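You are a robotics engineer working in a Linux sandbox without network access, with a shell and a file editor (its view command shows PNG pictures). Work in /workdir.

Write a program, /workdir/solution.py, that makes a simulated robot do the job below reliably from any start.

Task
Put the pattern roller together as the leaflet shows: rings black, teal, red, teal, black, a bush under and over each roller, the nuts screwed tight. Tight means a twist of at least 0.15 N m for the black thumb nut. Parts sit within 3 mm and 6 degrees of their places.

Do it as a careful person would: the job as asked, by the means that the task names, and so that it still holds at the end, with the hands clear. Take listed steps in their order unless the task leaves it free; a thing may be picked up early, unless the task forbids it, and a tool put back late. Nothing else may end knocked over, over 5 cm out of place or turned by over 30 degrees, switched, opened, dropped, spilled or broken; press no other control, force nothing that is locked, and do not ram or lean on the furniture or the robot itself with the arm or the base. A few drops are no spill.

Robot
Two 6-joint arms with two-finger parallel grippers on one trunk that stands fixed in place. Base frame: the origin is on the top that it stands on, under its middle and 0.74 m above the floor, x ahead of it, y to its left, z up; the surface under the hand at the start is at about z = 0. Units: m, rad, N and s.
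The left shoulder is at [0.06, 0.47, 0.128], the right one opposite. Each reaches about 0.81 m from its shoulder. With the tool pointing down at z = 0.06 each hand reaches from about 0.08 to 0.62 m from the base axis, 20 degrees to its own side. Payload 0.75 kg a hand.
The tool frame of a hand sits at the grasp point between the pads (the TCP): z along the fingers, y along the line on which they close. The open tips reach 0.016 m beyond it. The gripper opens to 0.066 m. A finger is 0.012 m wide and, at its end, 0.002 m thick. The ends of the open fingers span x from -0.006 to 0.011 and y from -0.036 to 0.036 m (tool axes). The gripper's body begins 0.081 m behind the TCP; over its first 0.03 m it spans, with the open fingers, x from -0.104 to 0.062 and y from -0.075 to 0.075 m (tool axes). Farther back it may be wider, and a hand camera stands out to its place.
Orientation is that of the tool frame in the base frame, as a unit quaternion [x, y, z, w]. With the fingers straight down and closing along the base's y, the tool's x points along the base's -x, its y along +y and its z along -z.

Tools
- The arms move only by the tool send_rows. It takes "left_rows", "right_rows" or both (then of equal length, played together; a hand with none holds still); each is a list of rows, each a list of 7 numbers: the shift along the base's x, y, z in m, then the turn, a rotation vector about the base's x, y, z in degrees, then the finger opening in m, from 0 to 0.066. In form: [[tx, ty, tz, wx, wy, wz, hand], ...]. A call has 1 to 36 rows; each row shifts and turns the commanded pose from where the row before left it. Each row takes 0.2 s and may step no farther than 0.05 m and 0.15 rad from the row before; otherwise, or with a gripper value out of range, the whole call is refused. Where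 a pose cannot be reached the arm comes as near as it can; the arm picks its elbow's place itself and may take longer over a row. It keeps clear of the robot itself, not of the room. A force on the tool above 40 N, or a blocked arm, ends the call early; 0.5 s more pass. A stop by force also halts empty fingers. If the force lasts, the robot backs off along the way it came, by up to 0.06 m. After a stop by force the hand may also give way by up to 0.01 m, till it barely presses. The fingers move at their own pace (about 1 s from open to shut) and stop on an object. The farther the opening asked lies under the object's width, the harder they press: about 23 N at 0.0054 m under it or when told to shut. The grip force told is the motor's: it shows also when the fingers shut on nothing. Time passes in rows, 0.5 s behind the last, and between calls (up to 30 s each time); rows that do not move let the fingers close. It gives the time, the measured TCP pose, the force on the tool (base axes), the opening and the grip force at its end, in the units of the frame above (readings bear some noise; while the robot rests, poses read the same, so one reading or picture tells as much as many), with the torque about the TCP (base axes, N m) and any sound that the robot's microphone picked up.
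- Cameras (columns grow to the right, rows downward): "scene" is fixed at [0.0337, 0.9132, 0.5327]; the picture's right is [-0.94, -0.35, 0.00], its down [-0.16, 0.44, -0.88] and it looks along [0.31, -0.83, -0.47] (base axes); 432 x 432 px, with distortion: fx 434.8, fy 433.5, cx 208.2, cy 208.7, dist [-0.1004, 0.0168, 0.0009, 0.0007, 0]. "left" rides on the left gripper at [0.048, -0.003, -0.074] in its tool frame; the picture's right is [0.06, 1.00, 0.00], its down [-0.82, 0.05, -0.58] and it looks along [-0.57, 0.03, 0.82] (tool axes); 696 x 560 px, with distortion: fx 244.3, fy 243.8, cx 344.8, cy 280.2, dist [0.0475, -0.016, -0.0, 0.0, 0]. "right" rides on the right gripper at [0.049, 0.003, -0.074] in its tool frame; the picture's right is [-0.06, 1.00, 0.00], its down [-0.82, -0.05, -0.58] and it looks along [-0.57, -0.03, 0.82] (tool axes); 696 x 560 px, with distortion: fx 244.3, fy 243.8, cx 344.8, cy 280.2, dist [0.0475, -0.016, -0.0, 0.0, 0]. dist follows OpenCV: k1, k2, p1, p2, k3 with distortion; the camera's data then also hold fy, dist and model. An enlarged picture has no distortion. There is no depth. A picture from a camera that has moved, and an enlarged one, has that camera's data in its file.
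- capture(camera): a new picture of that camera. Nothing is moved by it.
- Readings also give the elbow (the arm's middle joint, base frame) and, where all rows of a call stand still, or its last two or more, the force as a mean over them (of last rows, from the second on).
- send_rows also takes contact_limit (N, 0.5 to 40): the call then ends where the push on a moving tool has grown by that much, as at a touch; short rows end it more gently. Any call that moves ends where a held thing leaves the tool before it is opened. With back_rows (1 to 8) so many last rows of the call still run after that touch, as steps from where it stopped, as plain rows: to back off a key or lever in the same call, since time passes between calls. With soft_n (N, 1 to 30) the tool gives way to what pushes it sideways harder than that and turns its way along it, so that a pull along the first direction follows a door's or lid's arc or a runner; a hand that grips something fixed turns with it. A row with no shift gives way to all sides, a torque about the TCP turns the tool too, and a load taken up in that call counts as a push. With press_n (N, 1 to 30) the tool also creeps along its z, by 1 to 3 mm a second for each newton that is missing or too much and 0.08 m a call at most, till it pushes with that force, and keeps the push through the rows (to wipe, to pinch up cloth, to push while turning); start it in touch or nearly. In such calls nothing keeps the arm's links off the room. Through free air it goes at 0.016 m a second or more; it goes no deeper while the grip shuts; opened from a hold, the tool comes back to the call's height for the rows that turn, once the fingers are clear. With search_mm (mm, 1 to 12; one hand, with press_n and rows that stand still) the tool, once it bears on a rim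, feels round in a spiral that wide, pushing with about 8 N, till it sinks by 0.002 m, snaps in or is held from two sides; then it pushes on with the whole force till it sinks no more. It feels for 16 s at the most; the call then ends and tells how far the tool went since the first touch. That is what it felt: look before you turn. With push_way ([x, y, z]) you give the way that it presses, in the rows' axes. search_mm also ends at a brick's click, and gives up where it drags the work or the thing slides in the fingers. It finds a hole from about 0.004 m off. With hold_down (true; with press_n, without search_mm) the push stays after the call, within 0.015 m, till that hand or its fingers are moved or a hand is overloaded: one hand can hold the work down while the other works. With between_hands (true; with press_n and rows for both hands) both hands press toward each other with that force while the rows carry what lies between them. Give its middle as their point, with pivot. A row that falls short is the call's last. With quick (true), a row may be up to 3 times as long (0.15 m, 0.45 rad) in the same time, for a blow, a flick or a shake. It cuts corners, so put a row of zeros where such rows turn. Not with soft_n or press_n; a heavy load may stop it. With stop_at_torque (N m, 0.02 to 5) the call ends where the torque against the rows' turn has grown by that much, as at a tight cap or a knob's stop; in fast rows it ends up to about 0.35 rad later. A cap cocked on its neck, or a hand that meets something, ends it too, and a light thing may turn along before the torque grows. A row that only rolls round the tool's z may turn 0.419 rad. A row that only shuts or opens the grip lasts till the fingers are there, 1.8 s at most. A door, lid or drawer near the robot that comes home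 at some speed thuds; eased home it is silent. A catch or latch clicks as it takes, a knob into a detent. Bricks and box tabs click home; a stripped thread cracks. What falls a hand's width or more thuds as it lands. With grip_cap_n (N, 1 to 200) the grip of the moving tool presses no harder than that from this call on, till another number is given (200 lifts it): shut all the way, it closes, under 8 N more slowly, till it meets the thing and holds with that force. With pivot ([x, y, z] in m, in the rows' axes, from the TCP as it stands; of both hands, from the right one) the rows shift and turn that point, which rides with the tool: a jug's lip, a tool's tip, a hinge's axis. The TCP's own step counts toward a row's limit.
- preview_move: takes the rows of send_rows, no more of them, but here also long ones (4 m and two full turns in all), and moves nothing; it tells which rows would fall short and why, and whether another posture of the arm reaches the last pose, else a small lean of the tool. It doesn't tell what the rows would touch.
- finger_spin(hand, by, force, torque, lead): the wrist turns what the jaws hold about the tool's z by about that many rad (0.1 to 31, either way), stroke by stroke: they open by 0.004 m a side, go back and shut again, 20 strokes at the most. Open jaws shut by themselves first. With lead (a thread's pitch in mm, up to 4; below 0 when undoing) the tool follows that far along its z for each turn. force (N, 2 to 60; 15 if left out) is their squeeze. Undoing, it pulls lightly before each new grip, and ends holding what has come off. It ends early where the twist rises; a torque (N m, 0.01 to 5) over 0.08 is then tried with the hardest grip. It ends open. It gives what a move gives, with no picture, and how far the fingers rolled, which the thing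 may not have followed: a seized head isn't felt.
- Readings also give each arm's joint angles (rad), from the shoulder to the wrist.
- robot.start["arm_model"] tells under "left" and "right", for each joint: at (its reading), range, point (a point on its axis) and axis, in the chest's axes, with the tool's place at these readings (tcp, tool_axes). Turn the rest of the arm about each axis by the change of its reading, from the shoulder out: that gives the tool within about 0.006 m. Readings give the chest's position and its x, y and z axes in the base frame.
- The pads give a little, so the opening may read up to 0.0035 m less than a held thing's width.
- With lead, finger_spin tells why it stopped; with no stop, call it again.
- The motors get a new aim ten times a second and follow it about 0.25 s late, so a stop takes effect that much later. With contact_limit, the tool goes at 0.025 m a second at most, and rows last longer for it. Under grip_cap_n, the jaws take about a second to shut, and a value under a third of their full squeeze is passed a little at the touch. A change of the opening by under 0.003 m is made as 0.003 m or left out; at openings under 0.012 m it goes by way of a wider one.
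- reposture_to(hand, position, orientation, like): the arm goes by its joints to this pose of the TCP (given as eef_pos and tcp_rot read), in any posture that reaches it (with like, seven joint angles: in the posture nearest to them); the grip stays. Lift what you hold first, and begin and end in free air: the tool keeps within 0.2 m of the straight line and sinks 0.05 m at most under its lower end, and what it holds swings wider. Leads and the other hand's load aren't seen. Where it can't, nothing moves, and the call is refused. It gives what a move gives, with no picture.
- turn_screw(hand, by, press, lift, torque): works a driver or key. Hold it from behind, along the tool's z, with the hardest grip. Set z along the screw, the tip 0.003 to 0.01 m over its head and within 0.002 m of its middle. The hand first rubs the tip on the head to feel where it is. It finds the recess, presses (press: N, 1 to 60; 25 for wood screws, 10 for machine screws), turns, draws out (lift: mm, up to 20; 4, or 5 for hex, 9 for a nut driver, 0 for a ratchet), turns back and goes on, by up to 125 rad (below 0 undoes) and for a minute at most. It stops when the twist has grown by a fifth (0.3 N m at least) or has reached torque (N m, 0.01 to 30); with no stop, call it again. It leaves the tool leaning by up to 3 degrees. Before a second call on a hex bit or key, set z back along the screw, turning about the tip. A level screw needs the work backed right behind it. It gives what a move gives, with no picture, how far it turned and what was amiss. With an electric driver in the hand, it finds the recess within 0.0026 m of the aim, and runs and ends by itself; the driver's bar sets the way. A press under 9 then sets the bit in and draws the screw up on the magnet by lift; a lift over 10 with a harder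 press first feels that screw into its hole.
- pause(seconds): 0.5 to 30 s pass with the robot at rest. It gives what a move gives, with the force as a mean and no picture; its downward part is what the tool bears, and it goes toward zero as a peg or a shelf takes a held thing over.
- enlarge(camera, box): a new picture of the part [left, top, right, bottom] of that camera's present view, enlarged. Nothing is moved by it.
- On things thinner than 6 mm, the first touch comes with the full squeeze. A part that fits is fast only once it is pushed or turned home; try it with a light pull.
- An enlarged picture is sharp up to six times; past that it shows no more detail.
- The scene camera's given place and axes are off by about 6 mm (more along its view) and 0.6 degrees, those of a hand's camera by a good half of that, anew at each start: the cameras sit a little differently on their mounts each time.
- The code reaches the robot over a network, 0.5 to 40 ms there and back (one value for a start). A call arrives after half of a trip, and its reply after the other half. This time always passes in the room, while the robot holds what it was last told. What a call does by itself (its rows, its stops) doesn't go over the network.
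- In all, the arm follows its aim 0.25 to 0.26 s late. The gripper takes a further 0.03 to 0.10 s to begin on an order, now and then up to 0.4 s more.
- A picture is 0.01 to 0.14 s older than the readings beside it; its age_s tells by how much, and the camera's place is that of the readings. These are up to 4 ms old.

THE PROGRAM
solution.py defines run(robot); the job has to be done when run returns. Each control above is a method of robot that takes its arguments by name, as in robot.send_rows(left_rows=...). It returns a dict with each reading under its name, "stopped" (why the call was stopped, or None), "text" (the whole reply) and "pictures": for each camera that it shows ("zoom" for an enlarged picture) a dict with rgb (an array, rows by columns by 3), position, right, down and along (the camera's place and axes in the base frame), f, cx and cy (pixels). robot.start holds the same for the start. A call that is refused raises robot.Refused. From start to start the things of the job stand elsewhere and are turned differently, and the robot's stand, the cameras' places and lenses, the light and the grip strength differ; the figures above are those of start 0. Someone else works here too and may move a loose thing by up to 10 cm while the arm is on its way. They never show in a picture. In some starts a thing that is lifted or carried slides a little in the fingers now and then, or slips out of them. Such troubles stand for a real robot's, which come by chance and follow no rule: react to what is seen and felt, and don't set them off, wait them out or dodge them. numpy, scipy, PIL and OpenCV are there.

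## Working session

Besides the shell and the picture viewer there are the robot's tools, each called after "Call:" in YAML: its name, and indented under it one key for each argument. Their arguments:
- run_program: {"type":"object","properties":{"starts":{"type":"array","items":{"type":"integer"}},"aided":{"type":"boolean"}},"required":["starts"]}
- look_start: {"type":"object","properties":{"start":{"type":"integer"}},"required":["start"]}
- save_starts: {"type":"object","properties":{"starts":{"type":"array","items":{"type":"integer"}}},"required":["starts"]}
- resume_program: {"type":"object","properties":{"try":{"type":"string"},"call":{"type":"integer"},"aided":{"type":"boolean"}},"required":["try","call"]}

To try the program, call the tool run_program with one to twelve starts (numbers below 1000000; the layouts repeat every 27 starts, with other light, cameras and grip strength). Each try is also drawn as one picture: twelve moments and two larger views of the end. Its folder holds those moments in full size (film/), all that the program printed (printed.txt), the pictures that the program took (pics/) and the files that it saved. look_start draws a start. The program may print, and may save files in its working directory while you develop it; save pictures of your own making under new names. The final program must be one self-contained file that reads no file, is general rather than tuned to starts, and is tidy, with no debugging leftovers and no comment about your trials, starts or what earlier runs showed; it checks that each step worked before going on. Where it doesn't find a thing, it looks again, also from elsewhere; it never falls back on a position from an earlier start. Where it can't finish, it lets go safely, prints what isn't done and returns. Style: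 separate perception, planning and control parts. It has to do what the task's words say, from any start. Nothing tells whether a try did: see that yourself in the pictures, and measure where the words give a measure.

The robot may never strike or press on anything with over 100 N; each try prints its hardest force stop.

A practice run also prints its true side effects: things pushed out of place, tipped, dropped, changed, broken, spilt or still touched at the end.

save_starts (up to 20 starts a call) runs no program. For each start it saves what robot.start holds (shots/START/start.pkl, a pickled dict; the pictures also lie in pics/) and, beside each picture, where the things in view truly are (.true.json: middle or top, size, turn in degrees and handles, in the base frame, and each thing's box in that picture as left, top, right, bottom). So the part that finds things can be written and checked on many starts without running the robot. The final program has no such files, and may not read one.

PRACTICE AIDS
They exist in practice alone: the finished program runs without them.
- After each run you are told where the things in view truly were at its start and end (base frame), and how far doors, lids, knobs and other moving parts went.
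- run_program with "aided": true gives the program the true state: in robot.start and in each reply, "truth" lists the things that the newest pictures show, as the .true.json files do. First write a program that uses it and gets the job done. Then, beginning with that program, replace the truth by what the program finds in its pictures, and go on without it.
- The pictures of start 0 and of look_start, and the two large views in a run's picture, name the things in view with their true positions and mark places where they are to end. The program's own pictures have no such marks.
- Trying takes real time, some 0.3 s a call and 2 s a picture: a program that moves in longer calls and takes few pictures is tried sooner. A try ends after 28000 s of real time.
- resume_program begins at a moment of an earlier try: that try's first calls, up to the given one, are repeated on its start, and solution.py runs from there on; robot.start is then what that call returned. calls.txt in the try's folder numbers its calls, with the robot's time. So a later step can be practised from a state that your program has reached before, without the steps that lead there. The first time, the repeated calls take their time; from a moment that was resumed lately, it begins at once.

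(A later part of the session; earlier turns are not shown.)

Call:
run_program:
  starts: [321,325,327,331,333,337,339,341,344,346,347,349]

```text
start 321: the program ran to its end; ended at 1274 s after 852 calls; force stops 0; side effects: none; picture: runs/048_start321/film.png
truly, at the start (base frame, m): white bush middle [0.475, -0.084, 0.019], turned 21.0 degrees; white bush middle [0.494, 0.358, 0.019], turned 104.0 degrees; white bush middle [0.446, 0.323, 0.019], turned 124.0 degrees; white bush middle [0.251, 0.451, 0.011], turned -1.0 degrees; foam feed roller middle [0.343, -0.099, 0.062], turned -146.0 degrees; black stripe ring middle [0.249, 0.376, 0.021], turned 95.0 degrees; teal dot ring middle [0.252, 0.172, 0.023], turned 152.0 degrees; red leaf ring middle [0.163, 0.065, 0.026], turned -111.0 degrees; teal dot ring middle [0.203, 0.285, 0.023], turned -77.0 degrees; black stripe ring middle [0.461, 0.234, 0.021], turned 36.0 degrees; roller handle middle [0.265, -0.277, 0.07], turned -90.0 degrees; blue side plate middle [0.455, 0.04, 0.029], turned -90.0 degrees; black thumb nut middle [0.506, -0.398, 0.024], turned -173.0 degrees; black thumb nut middle [0.224, -0.113, 0.024], turned 17.0 degrees; black thumb nut middle [0.167, -0.171, 0.01], turned -17.0 degrees; roller cage middle [0.33, 0.04, 0.094], turned -90.0 degrees
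truly, at the end (base frame, m): foam feed roller middle [0.329, 0.04, 0.098], turned 155.0 degrees; black stripe ring middle [0.33, 0.093, 0.139], turned 54.0 degrees; teal dot ring middle [0.33, 0.093, 0.071], turned -159.0 degrees; red leaf ring middle [0.33, 0.093, 0.098], turned 54.0 degrees; teal dot ring middle [0.33, 0.093, 0.124], turned -83.0 degrees; black stripe ring middle [0.33, 0.093, 0.056], turned 12.0 degrees; roller handle middle [0.329, -0.074, 0.098], turned -90.0 degrees; blue side plate middle [0.33, 0.04, 0.159], turned -90.0 degrees; black thumb nut middle [0.33, -0.013, 0.172], turned 120.0 degrees; black thumb nut middle [0.33, 0.04, 0.171], turned 60.0 degrees; black thumb nut middle [0.33, 0.093, 0.171], turned -14.0 degrees; cork block middle [0.35, -0.49, 0.014], turned 0.0 degrees; putty tub middle [0.345, -0.575, 0.019], turned -90.0 degrees; chalk box middle [0.35, -0.658, 0.011], turned 0.0 degrees; green t-shirt middle [0.106, -0.715, 0.042], its own corners (two of the hem, then the upper outer ends) [[-0.017, -0.717, 0.004], [0.121, -0.695, 0.001], [0.014, -0.841, 0.002], [0.033, -0.653, 0.001]], the middle of its top edge [0.235, -0.745, 0.004], 13% lying open; spindle middle [0.32, 0.793, 0.078], turned -90.0 degrees

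start 325: the program ran to its end; ended at 1415 s after 909 calls; force stops 0; side effects: none; picture: runs/048_start325/film.png
truly, at the start (base frame, m): white bush middle [0.479, 0.224, 0.019], turned -75.0 degrees; white bush middle [0.522, 0.311, 0.012], turned 112.0 degrees; white bush middle [0.33, 0.424, 0.019], turned -29.0 degrees; foam feed roller middle [0.342, -0.091, 0.062], turned 70.0 degrees; black stripe ring middle [0.205, 0.436, 0.021], turned 54.0 degrees; teal dot ring middle [0.177, 0.145, 0.02], turned 35.0 degrees; red leaf ring middle [0.281, 0.172, 0.032], turned 142.0 degrees; teal dot ring middle [0.357, 0.27, 0.023], turned -95.0 degrees; black stripe ring middle [0.371, 0.193, 0.021], turned -178.0 degrees; roller handle middle [0.198, -0.188, 0.043], turned -47.0 degrees; blue side plate middle [0.455, 0.04, 0.029], turned -90.0 degrees; black thumb nut middle [0.53, -0.36, 0.01], turned 15.0 degrees; black thumb nut middle [0.404, -0.303, 0.024], turned -82.0 degrees; black thumb nut middle [0.354, -0.377, 0.024], turned -154.0 degrees; roller cage middle [0.33, 0.04, 0.094], turned -90.0 degrees; cork block middle [0.35, -0.49, 0.014], turned 0.0 degrees
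truly, at the end (base frame, m): foam feed roller middle [0.33, 0.04, 0.098], turned 50.0 degrees; black stripe ring middle [0.331, 0.093, 0.139], turned 146.0 degrees; teal dot ring middle [0.331, 0.093, 0.071], turned 137.0 degrees; red leaf ring middle [0.331, 0.093, 0.098], turned 125.0 degrees; teal dot ring middle [0.331, 0.093, 0.124], turned -116.0 degrees; black stripe ring middle [0.331, 0.093, 0.056], turned 148.0 degrees; roller handle middle [0.329, -0.074, 0.098], turned -90.0 degrees; blue side plate middle [0.33, 0.04, 0.159], turned -90.0 degrees; black thumb nut middle [0.33, -0.013, 0.172], turned -143.0 degrees; black thumb nut middle [0.33, 0.04, 0.171], turned -150.0 degrees; black thumb nut middle [0.33, 0.093, 0.171], turned 11.0 degrees; cork block middle [0.35, -0.49, 0.014], turned 0.0 degrees; putty tub middle [0.345, -0.575, 0.019], turned -90.0 degrees; chalk box middle [0.35, -0.658, 0.011], turned 0.0 degrees; green t-shirt middle [0.106, -0.715, 0.042], its own corners (two of the hem, then the upper outer ends) [[-0.017, -0.717, 0.004], [0.121, -0.695, 0.001], [0.014, -0.841, 0.002], [0.033, -0.653, 0.001]], the middle of its top edge [0.235, -0.745, 0.004], 13% lying open; red scrap tray middle [0.155, 0.735, 0.018], turned -90.0 degrees

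start 327: the program ran to its end; ended at 1311 s after 875 calls; force stops 0; side effects: none; picture: runs/048_start327/film.png
truly, at the start (base frame, m): white bush middle [0.414, 0.088, 0.019], turned 17.0 degrees; white bush middle [0.468, 0.405, 0.019], turned -41.0 degrees; white bush middle [0.424, 0.284, 0.019], turned -135.0 degrees; white bush middle [0.527, 0.353, 0.005], turned -19.0 degrees; foam feed roller middle [0.393, -0.066, 0.062], turned 1.0 degrees; black stripe ring middle [0.209, 0.418, 0.021], turned 79.0 degrees; teal dot ring middle [0.206, 0.159, 0.023], turned 123.0 degrees; red leaf ring middle [0.167, 0.258, 0.027], turned -10.0 degrees; teal dot ring middle [0.273, 0.266, 0.023], turned 21.0 degrees; black stripe ring middle [0.344, 0.17, 0.021], turned -132.0 degrees; roller handle middle [0.265, -0.277, 0.07], turned -90.0 degrees; blue side plate middle [0.455, 0.04, 0.029], turned -90.0 degrees; black thumb nut middle [0.475, -0.319, 0.024], turned -79.0 degrees; black thumb nut middle [0.196, -0.255, 0.024], turned -68.0 degrees; black thumb nut middle [0.129, -0.147, 0.012], turned -140.0 degrees; roller cage middle [0.33, 0.04, 0.094], turned -90.0 degrees
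truly, at the end (base frame, m): foam feed roller middle [0.329, 0.04, 0.098], turned 31.0 degrees; black stripe ring middle [0.331, 0.093, 0.139], turned -99.0 degrees; teal dot ring middle [0.331, 0.093, 0.071], turned 89.0 degrees; red leaf ring middle [0.33, 0.093, 0.098], turned 95.0 degrees; teal dot ring middle [0.331, 0.093, 0.124], turned -9.0 degrees; black stripe ring middle [0.33, 0.093, 0.056], turned 148.0 degrees; roller handle middle [0.329, -0.074, 0.098], turned -90.0 degrees; blue side plate middle [0.33, 0.04, 0.159], turned -90.0 degrees; black thumb nut middle [0.33, -0.013, 0.172], turned 89.0 degrees; black thumb nut middle [0.33, 0.093, 0.171], turned -90.0 degrees; black thumb nut middle [0.33, 0.04, 0.171], turned 44.0 degrees; cork block middle [0.35, -0.49, 0.014], turned 0.0 degrees; putty tub middle [0.345, -0.575, 0.019], turned -90.0 degrees; chalk box middle [0.35, -0.658, 0.011], turned 0.0 degrees; green t-shirt middle [0.106, -0.715, 0.042], its own corners (two of the hem, then the upper outer ends) [[-0.017, -0.717, 0.004], [0.121, -0.695, 0.001], [0.014, -0.841, 0.002], [0.033, -0.653, 0.001]], the middle of its top edge [0.235, -0.744, 0.004], 13% lying open; red scrap tray middle [0.155, 0.735, 0.018], turned -90.0 degrees

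start 331: the program ran to its end; ended at 1545 s after 981 calls; force stops 0; side effects: none; picture: runs/048_start331/film.png
truly, at the start (base frame, m): white bush middle [0.402, 0.099, 0.019], turned -90.0 degrees; white bush middle [0.196, 0.403, 0.019], turned -164.0 degrees; white bush middle [0.389, 0.366, 0.019], turned -52.0 degrees; white bush middle [0.453, 0.452, 0.011], turned -179.0 degrees; foam feed roller middle [0.386, -0.162, 0.062], turned -72.0 degrees; black stripe ring middle [0.33, 0.429, 0.021], turned 168.0 degrees; teal dot ring middle [0.224, 0.059, 0.023], turned -16.0 degrees; red leaf ring middle [0.32, 0.334, 0.032], turned 50.0 degrees; teal dot ring middle [0.178, 0.176, 0.02], turned -17.0 degrees; black stripe ring middle [0.379, 0.162, 0.021], turned -85.0 degrees; roller handle middle [0.265, -0.277, 0.07], turned -90.0 degrees; blue side plate middle [0.455, 0.04, 0.029], turned -90.0 degrees; black thumb nut middle [0.556, -0.278, 0.01], turned 89.0 degrees; black thumb nut middle [0.288, -0.153, 0.024], turned -109.0 degrees; black thumb nut middle [0.418, -0.359, 0.024], turned 11.0 degrees; roller cage middle [0.33, 0.04, 0.094], turned -90.0 degrees
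truly, at the end (base frame, m): foam feed roller middle [0.329, 0.04, 0.098], turned -19.0 degrees; black stripe ring middle [0.331, 0.093, 0.139], turned -147.0 degrees; teal dot ring middle [0.331, 0.092, 0.071], turned 10.0 degrees; red leaf ring middle [0.331, 0.093, 0.098], turned 15.0 degrees; teal dot ring middle [0.331, 0.093, 0.124], turned 100.0 degrees; black stripe ring middle [0.331, 0.093, 0.056], turned -86.0 degrees; roller handle middle [0.329, -0.074, 0.098], turned -90.0 degrees; blue side plate middle [0.332, 0.04, 0.159], turned -91.0 degrees; black thumb nut middle [0.33, 0.093, 0.172], turned -56.0 degrees; black thumb nut middle [0.33, 0.04, 0.172], turned -58.0 degrees; black thumb nut middle [0.33, -0.013, 0.172], turned 66.0 degrees; cork block middle [0.35, -0.49, 0.014], turned 0.0 degrees; putty tub middle [0.345, -0.575, 0.019], turned -90.0 degrees; chalk box middle [0.35, -0.658, 0.011], turned 0.0 degrees; green t-shirt middle [0.106, -0.715, 0.042], its own corners (two of the hem, then the upper outer ends) [[-0.017, -0.717, 0.004], [0.121, -0.695, 0.001], [0.014, -0.841, 0.002], [0.033, -0.653, 0.001]], the middle of its top edge [0.235, -0.744, 0.004], 13% lying open; red scrap tray middle [0.155, 0.735, 0.018], turned -90.0 degrees

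start 333: the program ran to its end; ended at 1407 s after 907 calls; force stops 0; side effects: none; picture: runs/048_start333/film.png
truly, at the start (base frame, m): white bush middle [0.414, 0.128, 0.019], turned -107.0 degrees; white bush middle [0.282, 0.436, 0.019], turned -151.0 degrees; white bush middle [0.303, 0.374, 0.019], turned -131.0 degrees; white bush middle [0.394, 0.475, 0.005], turned -49.0 degrees; foam feed roller middle [0.321, -0.141, 0.062], turned 9.0 degrees; black stripe ring middle [0.529, 0.419, 0.016], turned 12.0 degrees; teal dot ring middle [0.165, 0.235, 0.017], turned 156.0 degrees; red leaf ring middle [0.198, 0.356, 0.032], turned -140.0 degrees; teal dot ring middle [0.18, 0.037, 0.021], turned 180.0 degrees; black stripe ring middle [0.365, 0.24, 0.021], turned -90.0 degrees; roller handle middle [0.213, -0.211, 0.027], turned 37.0 degrees; blue side plate middle [0.455, 0.04, 0.029], turned -90.0 degrees; black thumb nut middle [0.454, -0.326, 0.024], turned -87.0 degrees; black thumb nut middle [0.24, -0.085, 0.024], turned -98.0 degrees; black thumb nut middle [0.309, -0.287, 0.024], turned -147.0 degrees; cork block middle [0.35, -0.49, 0.014], turned 0.0 degrees
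truly, at the end (base frame, m): foam feed roller middle [0.329, 0.04, 0.098], turned -44.0 degrees; black stripe ring middle [0.33, 0.093, 0.139], turned -91.0 degrees; teal dot ring middle [0.33, 0.093, 0.124], turned -99.0 degrees; red leaf ring middle [0.33, 0.093, 0.098], turned -138.0 degrees; teal dot ring middle [0.33, 0.093, 0.071], turned -108.0 degrees; black stripe ring middle [0.33, 0.093, 0.056], turned -172.0 degrees; roller handle middle [0.329, -0.074, 0.098], turned -90.0 degrees; blue side plate middle [0.331, 0.04, 0.159], turned -90.0 degrees; black thumb nut middle [0.33, 0.093, 0.171], turned 1.0 degrees; black thumb nut middle [0.33, -0.013, 0.172], turned -10.0 degrees; black thumb nut middle [0.33, 0.04, 0.172], turned -82.0 degrees; cork block middle [0.35, -0.49, 0.014], turned 0.0 degrees; putty tub middle [0.345, -0.575, 0.019], turned -90.0 degrees; chalk box middle [0.35, -0.658, 0.011], turned 0.0 degrees; green t-shirt middle [0.106, -0.715, 0.042], its own corners (two of the hem, then the upper outer ends) [[-0.017, -0.717, 0.004], [0.121, -0.695, 0.001], [0.014, -0.841, 0.002], [0.033, -0.653, 0.001]], the middle of its top edge [0.235, -0.745, 0.004], 13% lying open; red scrap tray middle [0.155, 0.735, 0.018], turned -90.0 degrees

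start 337: the program ran to its end; ended at 1469 s after 1061 calls; force stops 0; side effects: none; picture: runs/048_start337/film.png
truly, at the start (base frame, m): white bush middle [0.338, 0.228, 0.019], turned 82.0 degrees; white bush middle [0.499, 0.271, 0.019], turned 148.0 degrees; white bush middle [0.448, 0.325, 0.019], turned 127.0 degrees; white bush middle [0.372, 0.413, 0.019], turned -29.0 degrees; foam feed roller middle [0.343, -0.106, 0.062], turned -176.0 degrees; black stripe ring middle [0.45, 0.392, 0.021], turned -110.0 degrees; teal dot ring middle [0.266, 0.34, 0.023], turned -128.0 degrees; red leaf ring middle [0.172, 0.293, 0.028], turned -35.0 degrees; teal dot ring middle [0.177, 0.119, 0.02], turned -164.0 degrees; black stripe ring middle [0.4, 0.172, 0.021], turned 18.0 degrees; roller handle middle [0.265, -0.277, 0.07], turned -90.0 degrees; blue side plate middle [0.455, 0.04, 0.029], turned -90.0 degrees; black thumb nut middle [0.492, -0.36, 0.024], turned -23.0 degrees; black thumb nut middle [0.318, -0.437, 0.01], turned 162.0 degrees; black thumb nut middle [0.246, -0.163, 0.024], turned 25.0 degrees; cork block middle [0.35, -0.49, 0.014], turned 0.0 degrees
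truly, at the end (base frame, m): foam feed roller middle [0.329, 0.04, 0.098], turned 105.0 degrees; black stripe ring middle [0.33, 0.093, 0.139], turned -160.0 degrees; teal dot ring middle [0.33, 0.093, 0.124], turned -147.0 degrees; red leaf ring middle [0.33, 0.093, 0.098], turned 80.0 degrees; teal dot ring middle [0.33, 0.093, 0.071], turned -62.0 degrees; black stripe ring middle [0.33, 0.093, 0.056], turned 26.0 degrees; roller handle middle [0.329, -0.074, 0.098], turned -90.0 degrees; blue side plate middle [0.331, 0.04, 0.159], turned -90.0 degrees; black thumb nut middle [0.33, 0.093, 0.172], turned 128.0 degrees; black thumb nut middle [0.33, -0.013, 0.172], turned 108.0 degrees; black thumb nut middle [0.33, 0.04, 0.172], turned 93.0 degrees; cork block middle [0.35, -0.49, 0.014], turned 0.0 degrees; putty tub middle [0.345, -0.575, 0.019], turned -90.0 degrees; chalk box middle [0.35, -0.658, 0.011], turned 0.0 degrees; green t-shirt middle [0.106, -0.715, 0.042], its own corners (two of the hem, then the upper outer ends) [[-0.017, -0.717, 0.004], [0.121, -0.695, 0.001], [0.014, -0.841, 0.002], [0.033, -0.653, 0.001]], the middle of its top edge [0.235, -0.745, 0.004], 13% lying open; red scrap tray middle [0.155, 0.735, 0.018], turned -90.0 degrees

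start 339: the program ran to its end; ended at 1372 s after 895 calls; force stops 0; side effects: none; picture: runs/048_start339/film.png
truly, at the start (base frame, m): white bush middle [0.393, 0.096, 0.019], turned 101.0 degrees; white bush middle [0.278, 0.448, 0.011], turned -164.0 degrees; white bush middle [0.393, 0.403, 0.019], turned -107.0 degrees; foam feed roller middle [0.416, -0.112, 0.062], turned 164.0 degrees; black stripe ring middle [0.43, 0.264, 0.021], turned -151.0 degrees; teal dot ring middle [0.178, 0.12, 0.02], turned -65.0 degrees; red leaf ring middle [0.266, 0.086, 0.032], turned -177.0 degrees; teal dot ring middle [0.244, 0.317, 0.023], turned -56.0 degrees; black stripe ring middle [0.372, 0.17, 0.021], turned -163.0 degrees; roller handle middle [0.265, -0.277, 0.07], turned -90.0 degrees; blue side plate middle [0.455, 0.04, 0.029], turned -90.0 degrees; black thumb nut middle [0.432, -0.255, 0.024], turned -80.0 degrees; black thumb nut middle [0.313, -0.252, 0.024], turned -120.0 degrees; black thumb nut middle [0.191, -0.163, 0.024], turned -69.0 degrees; roller cage middle [0.33, 0.04, 0.094], turned -90.0 degrees; roller board middle [0.35, 0.02, 0.027], turned -90.0 degrees
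truly, at the end (base frame, m): foam feed roller middle [0.329, 0.04, 0.098], turned 102.0 degrees; black stripe ring middle [0.331, 0.093, 0.139], turned 178.0 degrees; teal dot ring middle [0.331, 0.093, 0.071], turned 38.0 degrees; red leaf ring middle [0.331, 0.093, 0.098], turned 133.0 degrees; teal dot ring middle [0.331, 0.093, 0.124], turned -65.0 degrees; black stripe ring middle [0.331, 0.093, 0.056], turned -150.0 degrees; roller handle middle [0.329, -0.074, 0.098], turned -90.0 degrees; blue side plate middle [0.33, 0.04, 0.159], turned -90.0 degrees; black thumb nut middle [0.33, -0.013, 0.172], turned 144.0 degrees; black thumb nut middle [0.33, 0.093, 0.171], turned 121.0 degrees; black thumb nut middle [0.33, 0.04, 0.171], turned 80.0 degrees; cork block middle [0.35, -0.49, 0.014], turned 0.0 degrees; putty tub middle [0.345, -0.575, 0.019], turned -90.0 degrees; chalk box middle [0.35, -0.658, 0.011], turned 0.0 degrees; green t-shirt middle [0.106, -0.715, 0.042], its own corners (two of the hem, then the upper outer ends) [[-0.017, -0.717, 0.004], [0.121, -0.695, 0.001], [0.014, -0.841, 0.002], [0.033, -0.653, 0.001]], the middle of its top edge [0.235, -0.745, 0.004], 13% lying open; red scrap tray middle [0.155, 0.735, 0.018], turned -90.0 degrees

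start 341: the program ran to its end; ended at 1285 s after 821 calls; force stops 0; side effects: none; picture: runs/048_start341/film.png
truly, at the start (base frame, m): white bush middle [0.421, 0.162, 0.019], turned 52.0 degrees; white bush middle [0.368, 0.371, 0.019], turned -58.0 degrees; white bush middle [0.442, 0.453, 0.005], turned -5.0 degrees; white bush middle [0.476, 0.381, 0.019], turned 46.0 degrees; foam feed roller middle [0.381, -0.082, 0.062], turned -83.0 degrees; black stripe ring middle [0.188, 0.376, 0.021], turned 168.0 degrees; teal dot ring middle [0.246, 0.119, 0.023], turned -104.0 degrees; red leaf ring middle [0.19, 0.28, 0.032], turned -114.0 degrees; teal dot ring middle [0.283, 0.238, 0.023], turned -80.0 degrees; black stripe ring middle [0.365, 0.24, 0.021], turned -90.0 degrees; roller handle middle [0.227, -0.109, 0.043], turned 34.0 degrees; blue side plate middle [0.455, 0.04, 0.029], turned -90.0 degrees; black thumb nut middle [0.507, -0.391, 0.024], turned -88.0 degrees; black thumb nut middle [0.414, -0.298, 0.024], turned 7.0 degrees; black thumb nut middle [0.131, -0.011, 0.012], turned -100.0 degrees; roller cage middle [0.33, 0.04, 0.094], turned -90.0 degrees
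truly, at the end (base frame, m): foam feed roller middle [0.33, 0.039, 0.098], turned -111.0 degrees; black stripe ring middle [0.33, 0.092, 0.139], turned 13.0 degrees; teal dot ring middle [0.33, 0.093, 0.071], turned -57.0 degrees; red leaf ring middle [0.33, 0.092, 0.098], turned -115.0 degrees; teal dot ring middle [0.33, 0.092, 0.124], turned -93.0 degrees; black stripe ring middle [0.33, 0.093, 0.056], turned -175.0 degrees; roller handle middle [0.33, -0.074, 0.098], turned -90.0 degrees; blue side plate middle [0.331, 0.04, 0.159], turned -90.0 degrees; black thumb nut middle [0.33, -0.013, 0.172], turned -163.0 degrees; black thumb nut middle [0.33, 0.093, 0.172], turned 15.0 degrees; black thumb nut middle [0.33, 0.04, 0.172], turned 70.0 degrees; cork block middle [0.35, -0.49, 0.014], turned 0.0 degrees; putty tub middle [0.345, -0.575, 0.019], turned -90.0 degrees; chalk box middle [0.35, -0.658, 0.011], turned 0.0 degrees; green t-shirt middle [0.106, -0.715, 0.042], its own corners (two of the hem, then the upper outer ends) [[-0.017, -0.717, 0.004], [0.121, -0.695, 0.001], [0.014, -0.841, 0.002], [0.033, -0.653, 0.001]], the middle of its top edge [0.235, -0.745, 0.004], 13% lying open; red scrap tray middle [0.155, 0.735, 0.018], turned -90.0 degrees

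start 344: the program ran to its end; ended at 1376 s after 882 calls; force stops 0; side effects: none; picture: runs/048_start344/film.png
truly, at the start (base frame, m): white bush middle [0.397, -0.027, 0.019], turned -61.0 degrees; white bush middle [0.483, 0.411, 0.019], turned -21.0 degrees; white bush middle [0.314, 0.447, 0.012], turned 171.0 degrees; white bush middle [0.542, 0.276, 0.005], turned 42.0 degrees; foam feed roller middle [0.382, -0.118, 0.062], turned -44.0 degrees; black stripe ring middle [0.29, 0.384, 0.021], turned 83.0 degrees; teal dot ring middle [0.179, 0.28, 0.021], turned -48.0 degrees; red leaf ring middle [0.365, 0.34, 0.032], turned -90.0 degrees; teal dot ring middle [0.245, 0.089, 0.023], turned 79.0 degrees; black stripe ring middle [0.353, 0.225, 0.021], turned 118.0 degrees; roller handle middle [0.265, -0.277, 0.07], turned -90.0 degrees; blue side plate middle [0.455, 0.04, 0.029], turned -90.0 degrees; black thumb nut middle [0.474, -0.351, 0.024], turned 111.0 degrees; black thumb nut middle [0.211, -0.225, 0.024], turned 57.0 degrees; black thumb nut middle [0.273, -0.031, 0.024], turned -1.0 degrees; roller cage middle [0.33, 0.04, 0.094], turned -90.0 degrees
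truly, at the end (base frame, m): foam feed roller middle [0.33, 0.04, 0.098], turned -19.0 degrees; black stripe ring middle [0.331, 0.092, 0.139], turned 6.0 degrees; teal dot ring middle [0.331, 0.092, 0.124], turned 72.0 degrees; red leaf ring middle [0.331, 0.092, 0.098], turned -141.0 degrees; teal dot ring middle [0.331, 0.092, 0.071], turned 47.0 degrees; black stripe ring middle [0.331, 0.093, 0.056], turned 36.0 degrees; roller handle middle [0.329, -0.074, 0.098], turned -90.0 degrees; blue side plate middle [0.33, 0.04, 0.159], turned -91.0 degrees; black thumb nut middle [0.33, -0.013, 0.172], turned 40.0 degrees; black thumb nut middle [0.33, 0.093, 0.171], turned 158.0 degrees; black thumb nut middle [0.33, 0.04, 0.171], turned 145.0 degrees; cork block middle [0.35, -0.49, 0.014], turned 0.0 degrees; putty tub middle [0.345, -0.575, 0.019], turned -90.0 degrees; chalk box middle [0.35, -0.658, 0.011], turned 0.0 degrees; green t-shirt middle [0.106, -0.715, 0.042], its own corners (two of the hem, then the upper outer ends) [[-0.017, -0.717, 0.004], [0.121, -0.695, 0.001], [0.014, -0.841, 0.002], [0.033, -0.653, 0.001]], the middle of its top edge [0.235, -0.744, 0.004], 13% lying open; red scrap tray middle [0.155, 0.735, 0.018], turned -90.0 degrees

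start 346: the program ran to its end; ended at 1262 s after 822 calls; force stops 0; side effects: none; picture: runs/048_start346/film.png
truly, at the start (base frame, m): white bush middle [0.508, 0.02, 0.019], turned -99.0 degrees; white bush middle [0.514, 0.409, 0.019], turned 149.0 degrees; white bush middle [0.431, 0.341, 0.019], turned -116.0 degrees; white bush middle [0.438, 0.259, 0.019], turned -170.0 degrees; foam feed roller middle [0.32, -0.153, 0.062], turned -20.0 degrees; black stripe ring middle [0.205, 0.407, 0.021], turned 94.0 degrees; teal dot ring middle [0.25, 0.134, 0.023], turned -24.0 degrees; red leaf ring middle [0.365, 0.34, 0.032], turned -90.0 degrees; teal dot ring middle [0.266, 0.321, 0.023], turned 0.0 degrees; black stripe ring middle [0.339, 0.168, 0.021], turned 0.0 degrees; roller handle middle [0.187, -0.225, 0.043], turned 7.0 degrees; blue side plate middle [0.455, 0.04, 0.029], turned -90.0 degrees; black thumb nut middle [0.51, -0.285, 0.024], turned 108.0 degrees; black thumb nut middle [0.22, -0.088, 0.024], turned 24.0 degrees; roller cage middle [0.33, 0.04, 0.094], turned -90.0 degrees; roller board middle [0.35, 0.02, 0.027], turned -90.0 degrees
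truly, at the end (base frame, m): foam feed roller middle [0.329, 0.039, 0.098], turned -41.0 degrees; black stripe ring middle [0.33, 0.093, 0.139], turned 53.0 degrees; teal dot ring middle [0.33, 0.093, 0.071], turned -38.0 degrees; red leaf ring middle [0.33, 0.093, 0.098], turned -139.0 degrees; teal dot ring middle [0.33, 0.093, 0.124], turned -13.0 degrees; black stripe ring middle [0.33, 0.093, 0.056], turned 20.0 degrees; roller handle middle [0.329, -0.074, 0.098], turned -90.0 degrees; blue side plate middle [0.33, 0.04, 0.159], turned -90.0 degrees; black thumb nut middle [0.33, -0.013, 0.172], turned -33.0 degrees; black thumb nut middle [0.33, 0.04, 0.171], turned 172.0 degrees; black thumb nut middle [0.33, 0.093, 0.171], turned 162.0 degrees; cork block middle [0.35, -0.49, 0.014], turned 0.0 degrees; putty tub middle [0.345, -0.575, 0.019], turned -90.0 degrees; chalk box middle [0.35, -0.658, 0.011], turned 0.0 degrees; green t-shirt middle [0.106, -0.715, 0.042], its own corners (two of the hem, then the upper outer ends) [[-0.017, -0.717, 0.004], [0.121, -0.695, 0.001], [0.014, -0.841, 0.002], [0.033, -0.653, 0.001]], the middle of its top edge [0.235, -0.745, 0.004], 13% lying open; red scrap tray middle [0.155, 0.735, 0.018], turned -90.0 degrees

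start 347: the program ran to its end; ended at 1409 s after 926 calls; force stops 0; side effects: none; picture: runs/048_start347/film.png
truly, at the start (base frame, m): white bush middle [0.399, 0.051, 0.019], turned 84.0 degrees; white bush middle [0.494, 0.425, 0.019], turned -133.0 degrees; white bush middle [0.329, 0.378, 0.019], turned 88.0 degrees; white bush middle [0.396, 0.401, 0.019], turned 48.0 degrees; foam feed roller middle [0.336, -0.165, 0.062], turned 179.0 degrees; black stripe ring middle [0.396, 0.3, 0.021], turned 86.0 degrees; teal dot ring middle [0.265, 0.21, 0.023], turned -90.0 degrees; red leaf ring middle [0.187, 0.233, 0.032], turned 41.0 degrees; teal dot ring middle [0.252, 0.074, 0.023], turned -90.0 degrees; black stripe ring middle [0.381, 0.196, 0.021], turned 49.0 degrees; roller handle middle [0.265, -0.277, 0.07], turned -90.0 degrees; blue side plate middle [0.455, 0.04, 0.029], turned -90.0 degrees; black thumb nut middle [0.431, -0.378, 0.024], turned 151.0 degrees; black thumb nut middle [0.337, -0.449, 0.012], turned 80.0 degrees; black thumb nut middle [0.368, -0.241, 0.024], turned 89.0 degrees; roller cage middle [0.33, 0.04, 0.094], turned -90.0 degrees
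truly, at the end (base frame, m): foam feed roller middle [0.33, 0.039, 0.098], turned 150.0 degrees; black stripe ring middle [0.33, 0.093, 0.139], turned 59.0 degrees; teal dot ring middle [0.33, 0.093, 0.124], turned -100.0 degrees; red leaf ring middle [0.33, 0.093, 0.098], turned 48.0 degrees; teal dot ring middle [0.33, 0.093, 0.071], turned -71.0 degrees; black stripe ring middle [0.33, 0.093, 0.057], turned 21.0 degrees; roller handle middle [0.329, -0.074, 0.098], turned -90.0 degrees; blue side plate middle [0.33, 0.04, 0.159], turned -90.0 degrees; black thumb nut middle [0.33, 0.093, 0.171], turned -64.0 degrees; black thumb nut middle [0.33, -0.013, 0.172], turned 1.0 degrees; black thumb nut middle [0.33, 0.04, 0.171], turned 68.0 degrees; cork block middle [0.35, -0.49, 0.014], turned 0.0 degrees; putty tub middle [0.345, -0.575, 0.019], turned -90.0 degrees; chalk box middle [0.35, -0.658, 0.011], turned 0.0 degrees; green t-shirt middle [0.106, -0.715, 0.042], its own corners (two of the hem, then the upper outer ends) [[-0.017, -0.717, 0.004], [0.121, -0.695, 0.001], [0.014, -0.841, 0.002], [0.033, -0.653, 0.001]], the middle of its top edge [0.235, -0.745, 0.004], 13% lying open; red scrap tray middle [0.155, 0.735, 0.018], turned -90.0 degrees

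start 349: the program ran to its end; ended at 1382 s after 919 calls; force stops 0; side effects: none; picture: runs/048_start349/film.png
truly, at the start (base frame, m): white bush middle [0.5, 0.032, 0.019], turned -13.0 degrees; white bush middle [0.527, 0.325, 0.005], turned 112.0 degrees; white bush middle [0.435, 0.322, 0.019], turned 54.0 degrees; white bush middle [0.22, 0.411, 0.019], turned 12.0 degrees; foam feed roller middle [0.49, -0.09, 0.062], turned 90.0 degrees; black stripe ring middle [0.42, 0.411, 0.021], turned 2.0 degrees; teal dot ring middle [0.255, 0.29, 0.023], turned 94.0 degrees; red leaf ring middle [0.365, 0.34, 0.032], turned -90.0 degrees; teal dot ring middle [0.214, 0.106, 0.023], turned -21.0 degrees; black stripe ring middle [0.357, 0.212, 0.021], turned 53.0 degrees; roller handle middle [0.203, -0.219, 0.063], turned 3.0 degrees; blue side plate middle [0.455, 0.04, 0.029], turned -90.0 degrees; black thumb nut middle [0.463, -0.24, 0.024], turned 32.0 degrees; black thumb nut middle [0.149, -0.276, 0.01], turned 41.0 degrees; black thumb nut middle [0.338, -0.244, 0.024], turned 28.0 degrees; cork block middle [0.35, -0.49, 0.014], turned 0.0 degrees
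truly, at the end (base frame, m): foam feed roller middle [0.33, 0.04, 0.098], turned 41.0 degrees; black stripe ring middle [0.331, 0.092, 0.139], turned -40.0 degrees; teal dot ring middle [0.331, 0.092, 0.124], turned 78.0 degrees; red leaf ring middle [0.33, 0.092, 0.098], turned -120.0 degrees; teal dot ring middle [0.331, 0.092, 0.071], turned -34.0 degrees; black stripe ring middle [0.33, 0.093, 0.056], turned 11.0 degrees; roller handle middle [0.329, -0.074, 0.098], turned -90.0 degrees; blue side plate middle [0.33, 0.04, 0.159], turned -91.0 degrees; black thumb nut middle [0.33, 0.093, 0.171], turned 166.0 degrees; black thumb nut middle [0.33, -0.013, 0.172], turned -90.0 degrees; black thumb nut middle [0.33, 0.04, 0.171], turned 3.0 degrees; cork block middle [0.35, -0.49, 0.014], turned 0.0 degrees; putty tub middle [0.345, -0.575, 0.019], turned -90.0 degrees; chalk box middle [0.35, -0.658, 0.011], turned 0.0 degrees; green t-shirt middle [0.106, -0.715, 0.042], its own corners (two of the hem, then the upper outer ends) [[-0.017, -0.717, 0.004], [0.121, -0.695, 0.001], [0.014, -0.841, 0.002], [0.033, -0.653, 0.001]], the middle of its top edge [0.235, -0.745, 0.004], 13% lying open; red scrap tray middle [0.155, 0.735, 0.018], turned -90.0 degrees
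```

```bash
cd /workdir; for d in runs/048_*; do echo "=== $d"; grep -E "rod:|post:|nuts:|Trouble|faintly|Withdraw|stranded|Error" $d/out.txt | cut -c1-150; awk '/seated/{n++; if ($4<0.45) m++} END{print "seat looks",n,"weak",m+0}' $d/out.txt; done
```

```text
=== runs/048_start321
red ring, end rod: the red ring isn't where it was
seat looks 17 weak 2
=== runs/048_start325
white bush, end rod: the white bush isn't where it was
black ring, end rod: no black ring was found
black ring, end rod: no black ring was found
seat looks 17 weak 2
=== runs/048_start327
thumb nut, end rod: the thumb nut isn't where it was
thumb nut, end rod: the thumb nut isn't where it was
seat looks 17 weak 2
=== runs/048_start331
red ring, end rod: the red ring isn't where it was
side plate, middle rod: the right arm was held up: stopped in row 5 (right hand): the held thing left the tool; the commanded pose is now the measured
side plate, middle rod: the right arm was held up: stopped in row 9 (right hand): the force on the tool changed by as much as was asked; the commanded
side plate, middle rod: the side plate isn't where it was
thumb nut, square post: the thumb nut has missed its stud
seat looks 17 weak 2
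=== runs/048_start333
thumb nut, middle rod: the left hand can't reach there
seat looks 18 weak 3
=== runs/048_start337
side plate, middle rod: the right arm was held up: stopped in row 4 (right hand): the held thing left the tool; the commanded pose is now the measured
thumb nut, square post: the right wrist was held up: stopped in row 18 (right hand): the held thing left the tool; the commanded pose is now the measu
thumb nut, square post: the right wrist was held up: stopped in row 1 (right hand): the held thing left the tool; the commanded pose is now the measur
thumb nut, square post: the right wrist was held up: stopped in row 1 (right hand): the held thing left the tool; the commanded pose is now the measur
seat looks 17 weak 2
=== runs/048_start339
seat looks 18 weak 3
=== runs/048_start341
seat looks 18 weak 2
=== runs/048_start344
white bush, middle rod: the white bush isn't where it was
seat looks 17 weak 2
=== runs/048_start346
seat looks 17 weak 2
=== runs/048_start347
seat looks 17 weak 1
=== runs/048_start349
thumb nut, end rod: the thumb nut isn't where it was
thumb nut, end rod: the thumb nut isn't where it was
seat looks 19 weak 4
```

```bash
cd /workdir; echo 325; head -12 runs/048_start325/out.txt | cut -c1-200; grep -n -B8 -A8 "no black ring" runs/048_start325/out.txt | cut -c1-170 | head -50; echo 337; grep -n -B6 -A5 "square post: the right wrist" runs/048_start337/out.txt | cut -c1-200 | head -70
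```

```text
325
   foam roller (12,-132,64 t0 m0.73)
   red ring (-49,133,31 t0 m0.78)
   teal ring (-153,106,21 t26 m0.74) (27,232,20 t3 m0.71)
   side plate (126,-0,28 t3 m0.86)
   handle (-172,-185,59 t15 m0.71)
   black ring (41,154,20 t1 m0.69)
   white bush (153,398,20 t2 m0.80) (-0,384,20 t1 m0.75) (192,272,14 t53 m0.73) (150,185,19 t1 m0.73)
   thumb nut (74,-344,24 t3 m0.93) (24,-417,25 t2 m0.91) (200,-399,11 t42 m0.70)
  82 p18 == white bush end rod
  82 p18 step 0 call 43 cpu 43
white bush, end rod: the white bush isn't where it was
 122 p21 examine white bush [(0.93, 0), (0.92, 1), (0.16, 89), (0.16, 86), (0.15, 88)] [147.7 239.3  19.7]
129- 382 p60 down [ 0.3 -0.8  4.1] [1.0, -2.4, 1.9]
130- 383 p60 down [ 0.5 -1.1  2.3] [-1.0, -0.4, 4.1]
131- 385 p60 seat [ 0.  -0.3  1.7] [0.1, -0.5, 3.5] 3.26
132- 386 p60 seat [-0.1 -0.5  2.2] [0.4, -1.2, 1.9] 0.000
133- 389 p60 left [-0.1  0.3  3. ]
134- 389 p61 seated 0.75 305 [ 0.1 -0.1  0.1] [-0.3  0.1 -0. ]
135- 389 p61 == black ring end rod
136- 389 p61 step 6 call 220 cpu 78
137:black ring, end rod: no black ring was found
138:black ring, end rod: no black ring was found
139- 564 p91 examine black ring [(0.69, 1), (0.58, 5), (0.58, 5), (0.58, 5), (0.07, 84)] [-124.5  396.8   22.9]
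140- 564 p91 plan left 0.16 [ 0.2  0.  -1. ] 0.066 0.022
141- 567 p92 before 0.66 568 [-0.5  0.1 -0. ] [0.7 1.4 0.6]
142- 569 p92 settled 0 0.97 0.97
143- 570 p92 at part [ 2.  -0.4  0.6]
144- 572 p92 grip 51.10 31.90
145- 573 p93 held 0.72 464 [-0.6  0.2  1.6] [-0.6 -0.1  2.6]
146- 578 p95 held 0.71 545 [ 0.  -0.  -0.1] [-0.6  0.1  2.5]
337
392-1177 p171 held 0.68 65 [-1.4 -0.1  1.9] [-0.8  0.3 -0.1]
393-1188 p173 held 0.70 104 [ 0.2  0.4 -0.3] [ 0.5 -0.4 -0.8]
394-1188 p173 cage 0.77 40 [-0.8 -0.3  0.9] [ 0.1 -0.1 -0.1]
395-1191 p173 above [ 0.1  0.  16. ]
396-1197 p173 settled 3 0.25 -1.68
397-1198 p173 on stud [1.  0.9 9.8] -2.60
398:thumb nut, square post: the right wrist was held up: stopped in row 18 (right hand): the held thing left the tool; the commanded pose is now the measured one
399-1213 p175 nut again 0.52 116 [0.6 0.6 8.3]
400-1219 p175 settled 2 0.67 -1.34
401-1221 p175 at nut 0 1.54 [-1.1  0.4 -0.8]
402-1232 p175 turned 0 0.13 [ 0 -2  3  0  3 -2  0  2  0 -2 -1 -3  1  3] 2.80 22.00 [-0.5 -1.6  6. ]
403-1241 p175 settled 1 0.99 -0.88
--
415-1332 p175 settled 4 0.78 1.45
416-1333 p175 at nut 0 -0.98 [ 0.2 -0.5 -1. ]
417-1344 p175 turned 5 0.10 [ 5  0  2 -5  3  5 -1  2  4 -2  2  5  4 12] 2.80 23.00 [-2.6  0.3  6.2]
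418-1353 p175 settled 1 0.86 -0.52
419-1355 p175 at nut 0 1.70 [-1.4 -1.  -0. ]
420-1377 p175 turned 6 0.11 [13 14 25 24 13 15  6  8 18 21  9 21 17  6] -0.11 0.000 [  1.8 -10.6  13.1]
421:thumb nut, square post: the right wrist was held up: stopped in row 1 (right hand): the held thing left the tool; the commanded pose is now the measured one
422-1385 p177 nut again 0.55 114 [1.2 1.  3.9]
423-1390 p177 settled 2 0.63 0.76
424-1392 p177 at nut 0 -1.78 [-0.2 -1.6 -0.9]
425-1400 p177 turned 0 0.12 [ 7 20 17 14  3 14 -1  6] -1.01 0.000 [ 10.9 -12.2  11. ]
426:thumb nut, square post: the right wrist was held up: stopped in row 1 (right hand): the held thing left the tool; the commanded pose is now the measured one
427-1408 p179 nut again 0.52 114 [1.4 1.1 4.9]
428-1411 p179 settled 1 1.00 0.86
429-1412 p179 at nut 0 -0.50 [-0.7 -0.8 -0.5]
430-1420 p179 turned 0 0.12 [22  5 11 10 22  7 14  8 34] -1.60 21.00 [ 1.9 -4.1  7. ]
431-1422 p180 seated 0.50 113 [ 0.2 -1.   4.1] [-0.8 -0.2 -1.8]
```

```bash
cd /workdir; echo 331; awk '/== side plate/{f=1} /step 12 call/{f=0} f' runs/048_start331/out.txt | cut -c1-190; echo 333; grep -n -B8 -A10 "can't reach there" runs/048_start333/out.txt | cut -c1-190
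```

```text
331
 668 p103 == side plate middle rod
 668 p103 step 11 call 391 cpu 111
 674 p105 examine side plate [(0.92, 0)] [125.3  -0.7  29.7]
 674 p105 plan right 0.17 [-0.4  0.  -0.9] 0.053 0.022
 682 p106 before 0.88 315 [-0.5  1.1  0.2] [-0.   0.2 -0.1]
 688 p106 settled 3 0.91 -0.61
 690 p106 at part [ 0.5  1.2 -1.7]
 691 p106 grip 39.10 30.00
 692 p107 held 0.85 303 [-1.5  0.   0.3] [ 0.4 -0.6 -0. ]
side plate, middle rod: the right arm was held up: stopped in row 5 (right hand): the held thing left the tool; the commanded pose is now the measured one
 718 p112 examine side plate [(0.86, 23)] [85.6  8.6 23.6]
 718 p112 push right [  0.2 120.    0. ] 1.25 [-0.2  0.4 -0.9]
 750 p112 settled 0 1.36 1.71
 752 p112 behind [ 1.8 -1.9 -2.1]
 755 p112 pushed [  2.1 -30.4   0.3]
side plate, middle rod: the right arm was held up: stopped in row 9 (right hand): the force on the tool changed by as much as was asked; the commanded pose now lies on the row's line, as far
side plate, middle rod: the side plate isn't where it was
 781 p115 examine side plate [(0.89, 1)] [75.3 44.2 17.7]
 781 p115 push right [ 0.2 30.  -0. ] 0.91 [-0.2  0.4 -0.9]
 808 p115 settled 1 1.38 0.38
 810 p115 behind [0.3 0.3 2.1]
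 813 p115 pushed [2.  1.2 2.4]
 825 p117 examine side plate [(0.88, 0)] [75.5 89.1 16.6]
 825 p117 plan left 1.63 [ 0.3  0.  -1. ] 0.053 0.022
 828 p118 before 0.88 275 [ 0.1  0.2 -0. ] [-0.3  0.1 -0.1]
 830 p118 settled 0 0.53 0.94
 831 p118 at part [ 0.2  1.  -1.1]
 833 p118 grip 38.40 30.10
 834 p119 held 0.87 258 [-0.2  0.2  0.2] [-0.3  0.2 -0.3]
 837 p121 held 0.79 260 [-0.1  0.1  0.2] [0.7 0.3 0.2]
 837 p121 cage 0.68 69 [0.1 0.5 0.5] [-0.   0.   0.1]
 839 p121 above [-1.3 -1.5  9.5]
 844 p121 settled 2 0.33 -0.69
 845 p121 down [-0.1  0.3  1.2] [0.6, -2.0, 2.8]
 846 p121 seat [-0.2  0.9  1.9] [1.8, -4.5, 2.5] 0.000
 848 p121 left [2.  0.9 3.5]
 848 p122 seated 0.81 240 [-0.   1.   0.2] [-0.6  0.3  0.1]
 848 p122 == thumb nut middle rod
333
258- 763 p104 left [0.4 0.2 5.6]
259- 763 p105 seated 0.83 281 [-1.  -0.   0.9] [0.  0.  0.6]
260- 763 p105 == thumb nut middle rod
261- 763 p105 step 12 call 441 cpu 108
262- 782 p107 examine thumb nut [(0.76, 0), (0.74, 0), (0.51, 137), (0.51, 137), (0.51, 138)] [ -90.6 -124.6   27.9]
263- 788 p109 examine thumb nut [(0.8, 0), (0.8, 0), (0.8, 0), (0.59, 82), (0.57, 135)] [ -90.5 -123.1   26.6]
264- 788 p109 plan left 0.57 [ 0.  0. -1.] 0.037 0.045
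265- 794 p110 before 0.60 110 [-0.7 -1.6  0.8] [-0.2  0.3  1.8]
266:thumb nut, middle rod: the left hand can't reach there
267- 806 p112 examine thumb nut [(0.75, 0), (0.75, 0), (0.49, 136), (0.45, 136), (0.45, 135)] [ -20.8 -328.    26.3]
268- 811 p114 examine thumb nut [(0.77, 1), (0.77, 1), (0.77, 1), (0.48, 80), (0.41, 137)] [ -22.  -328.3   25.2]
269- 811 p114 restage right (0, 0.0) True [-120.  -40.   30.] 0.070 [-0.2  0.  -1. ]
270- 815 p115 before 0.75 110 [-0.   0.4  0.6] [-0.4  0.2  0.4]
271- 818 p115 settled 1 0.81 0.058
272- 819 p115 at part [-0.5  0.8 -1.1]
273- 820 p115 grip 22.50 25.00
274- 821 p116 held 0.80 76 [-0.2 -0.   1.1] [-0.1 -0.5  0.1]
275- 827 p118 held 0.75 76 [-0.1  0.   0.1] [-0.5 -0.   0.2]
276- 830 p118 settled 0 0.94 -1.65
```

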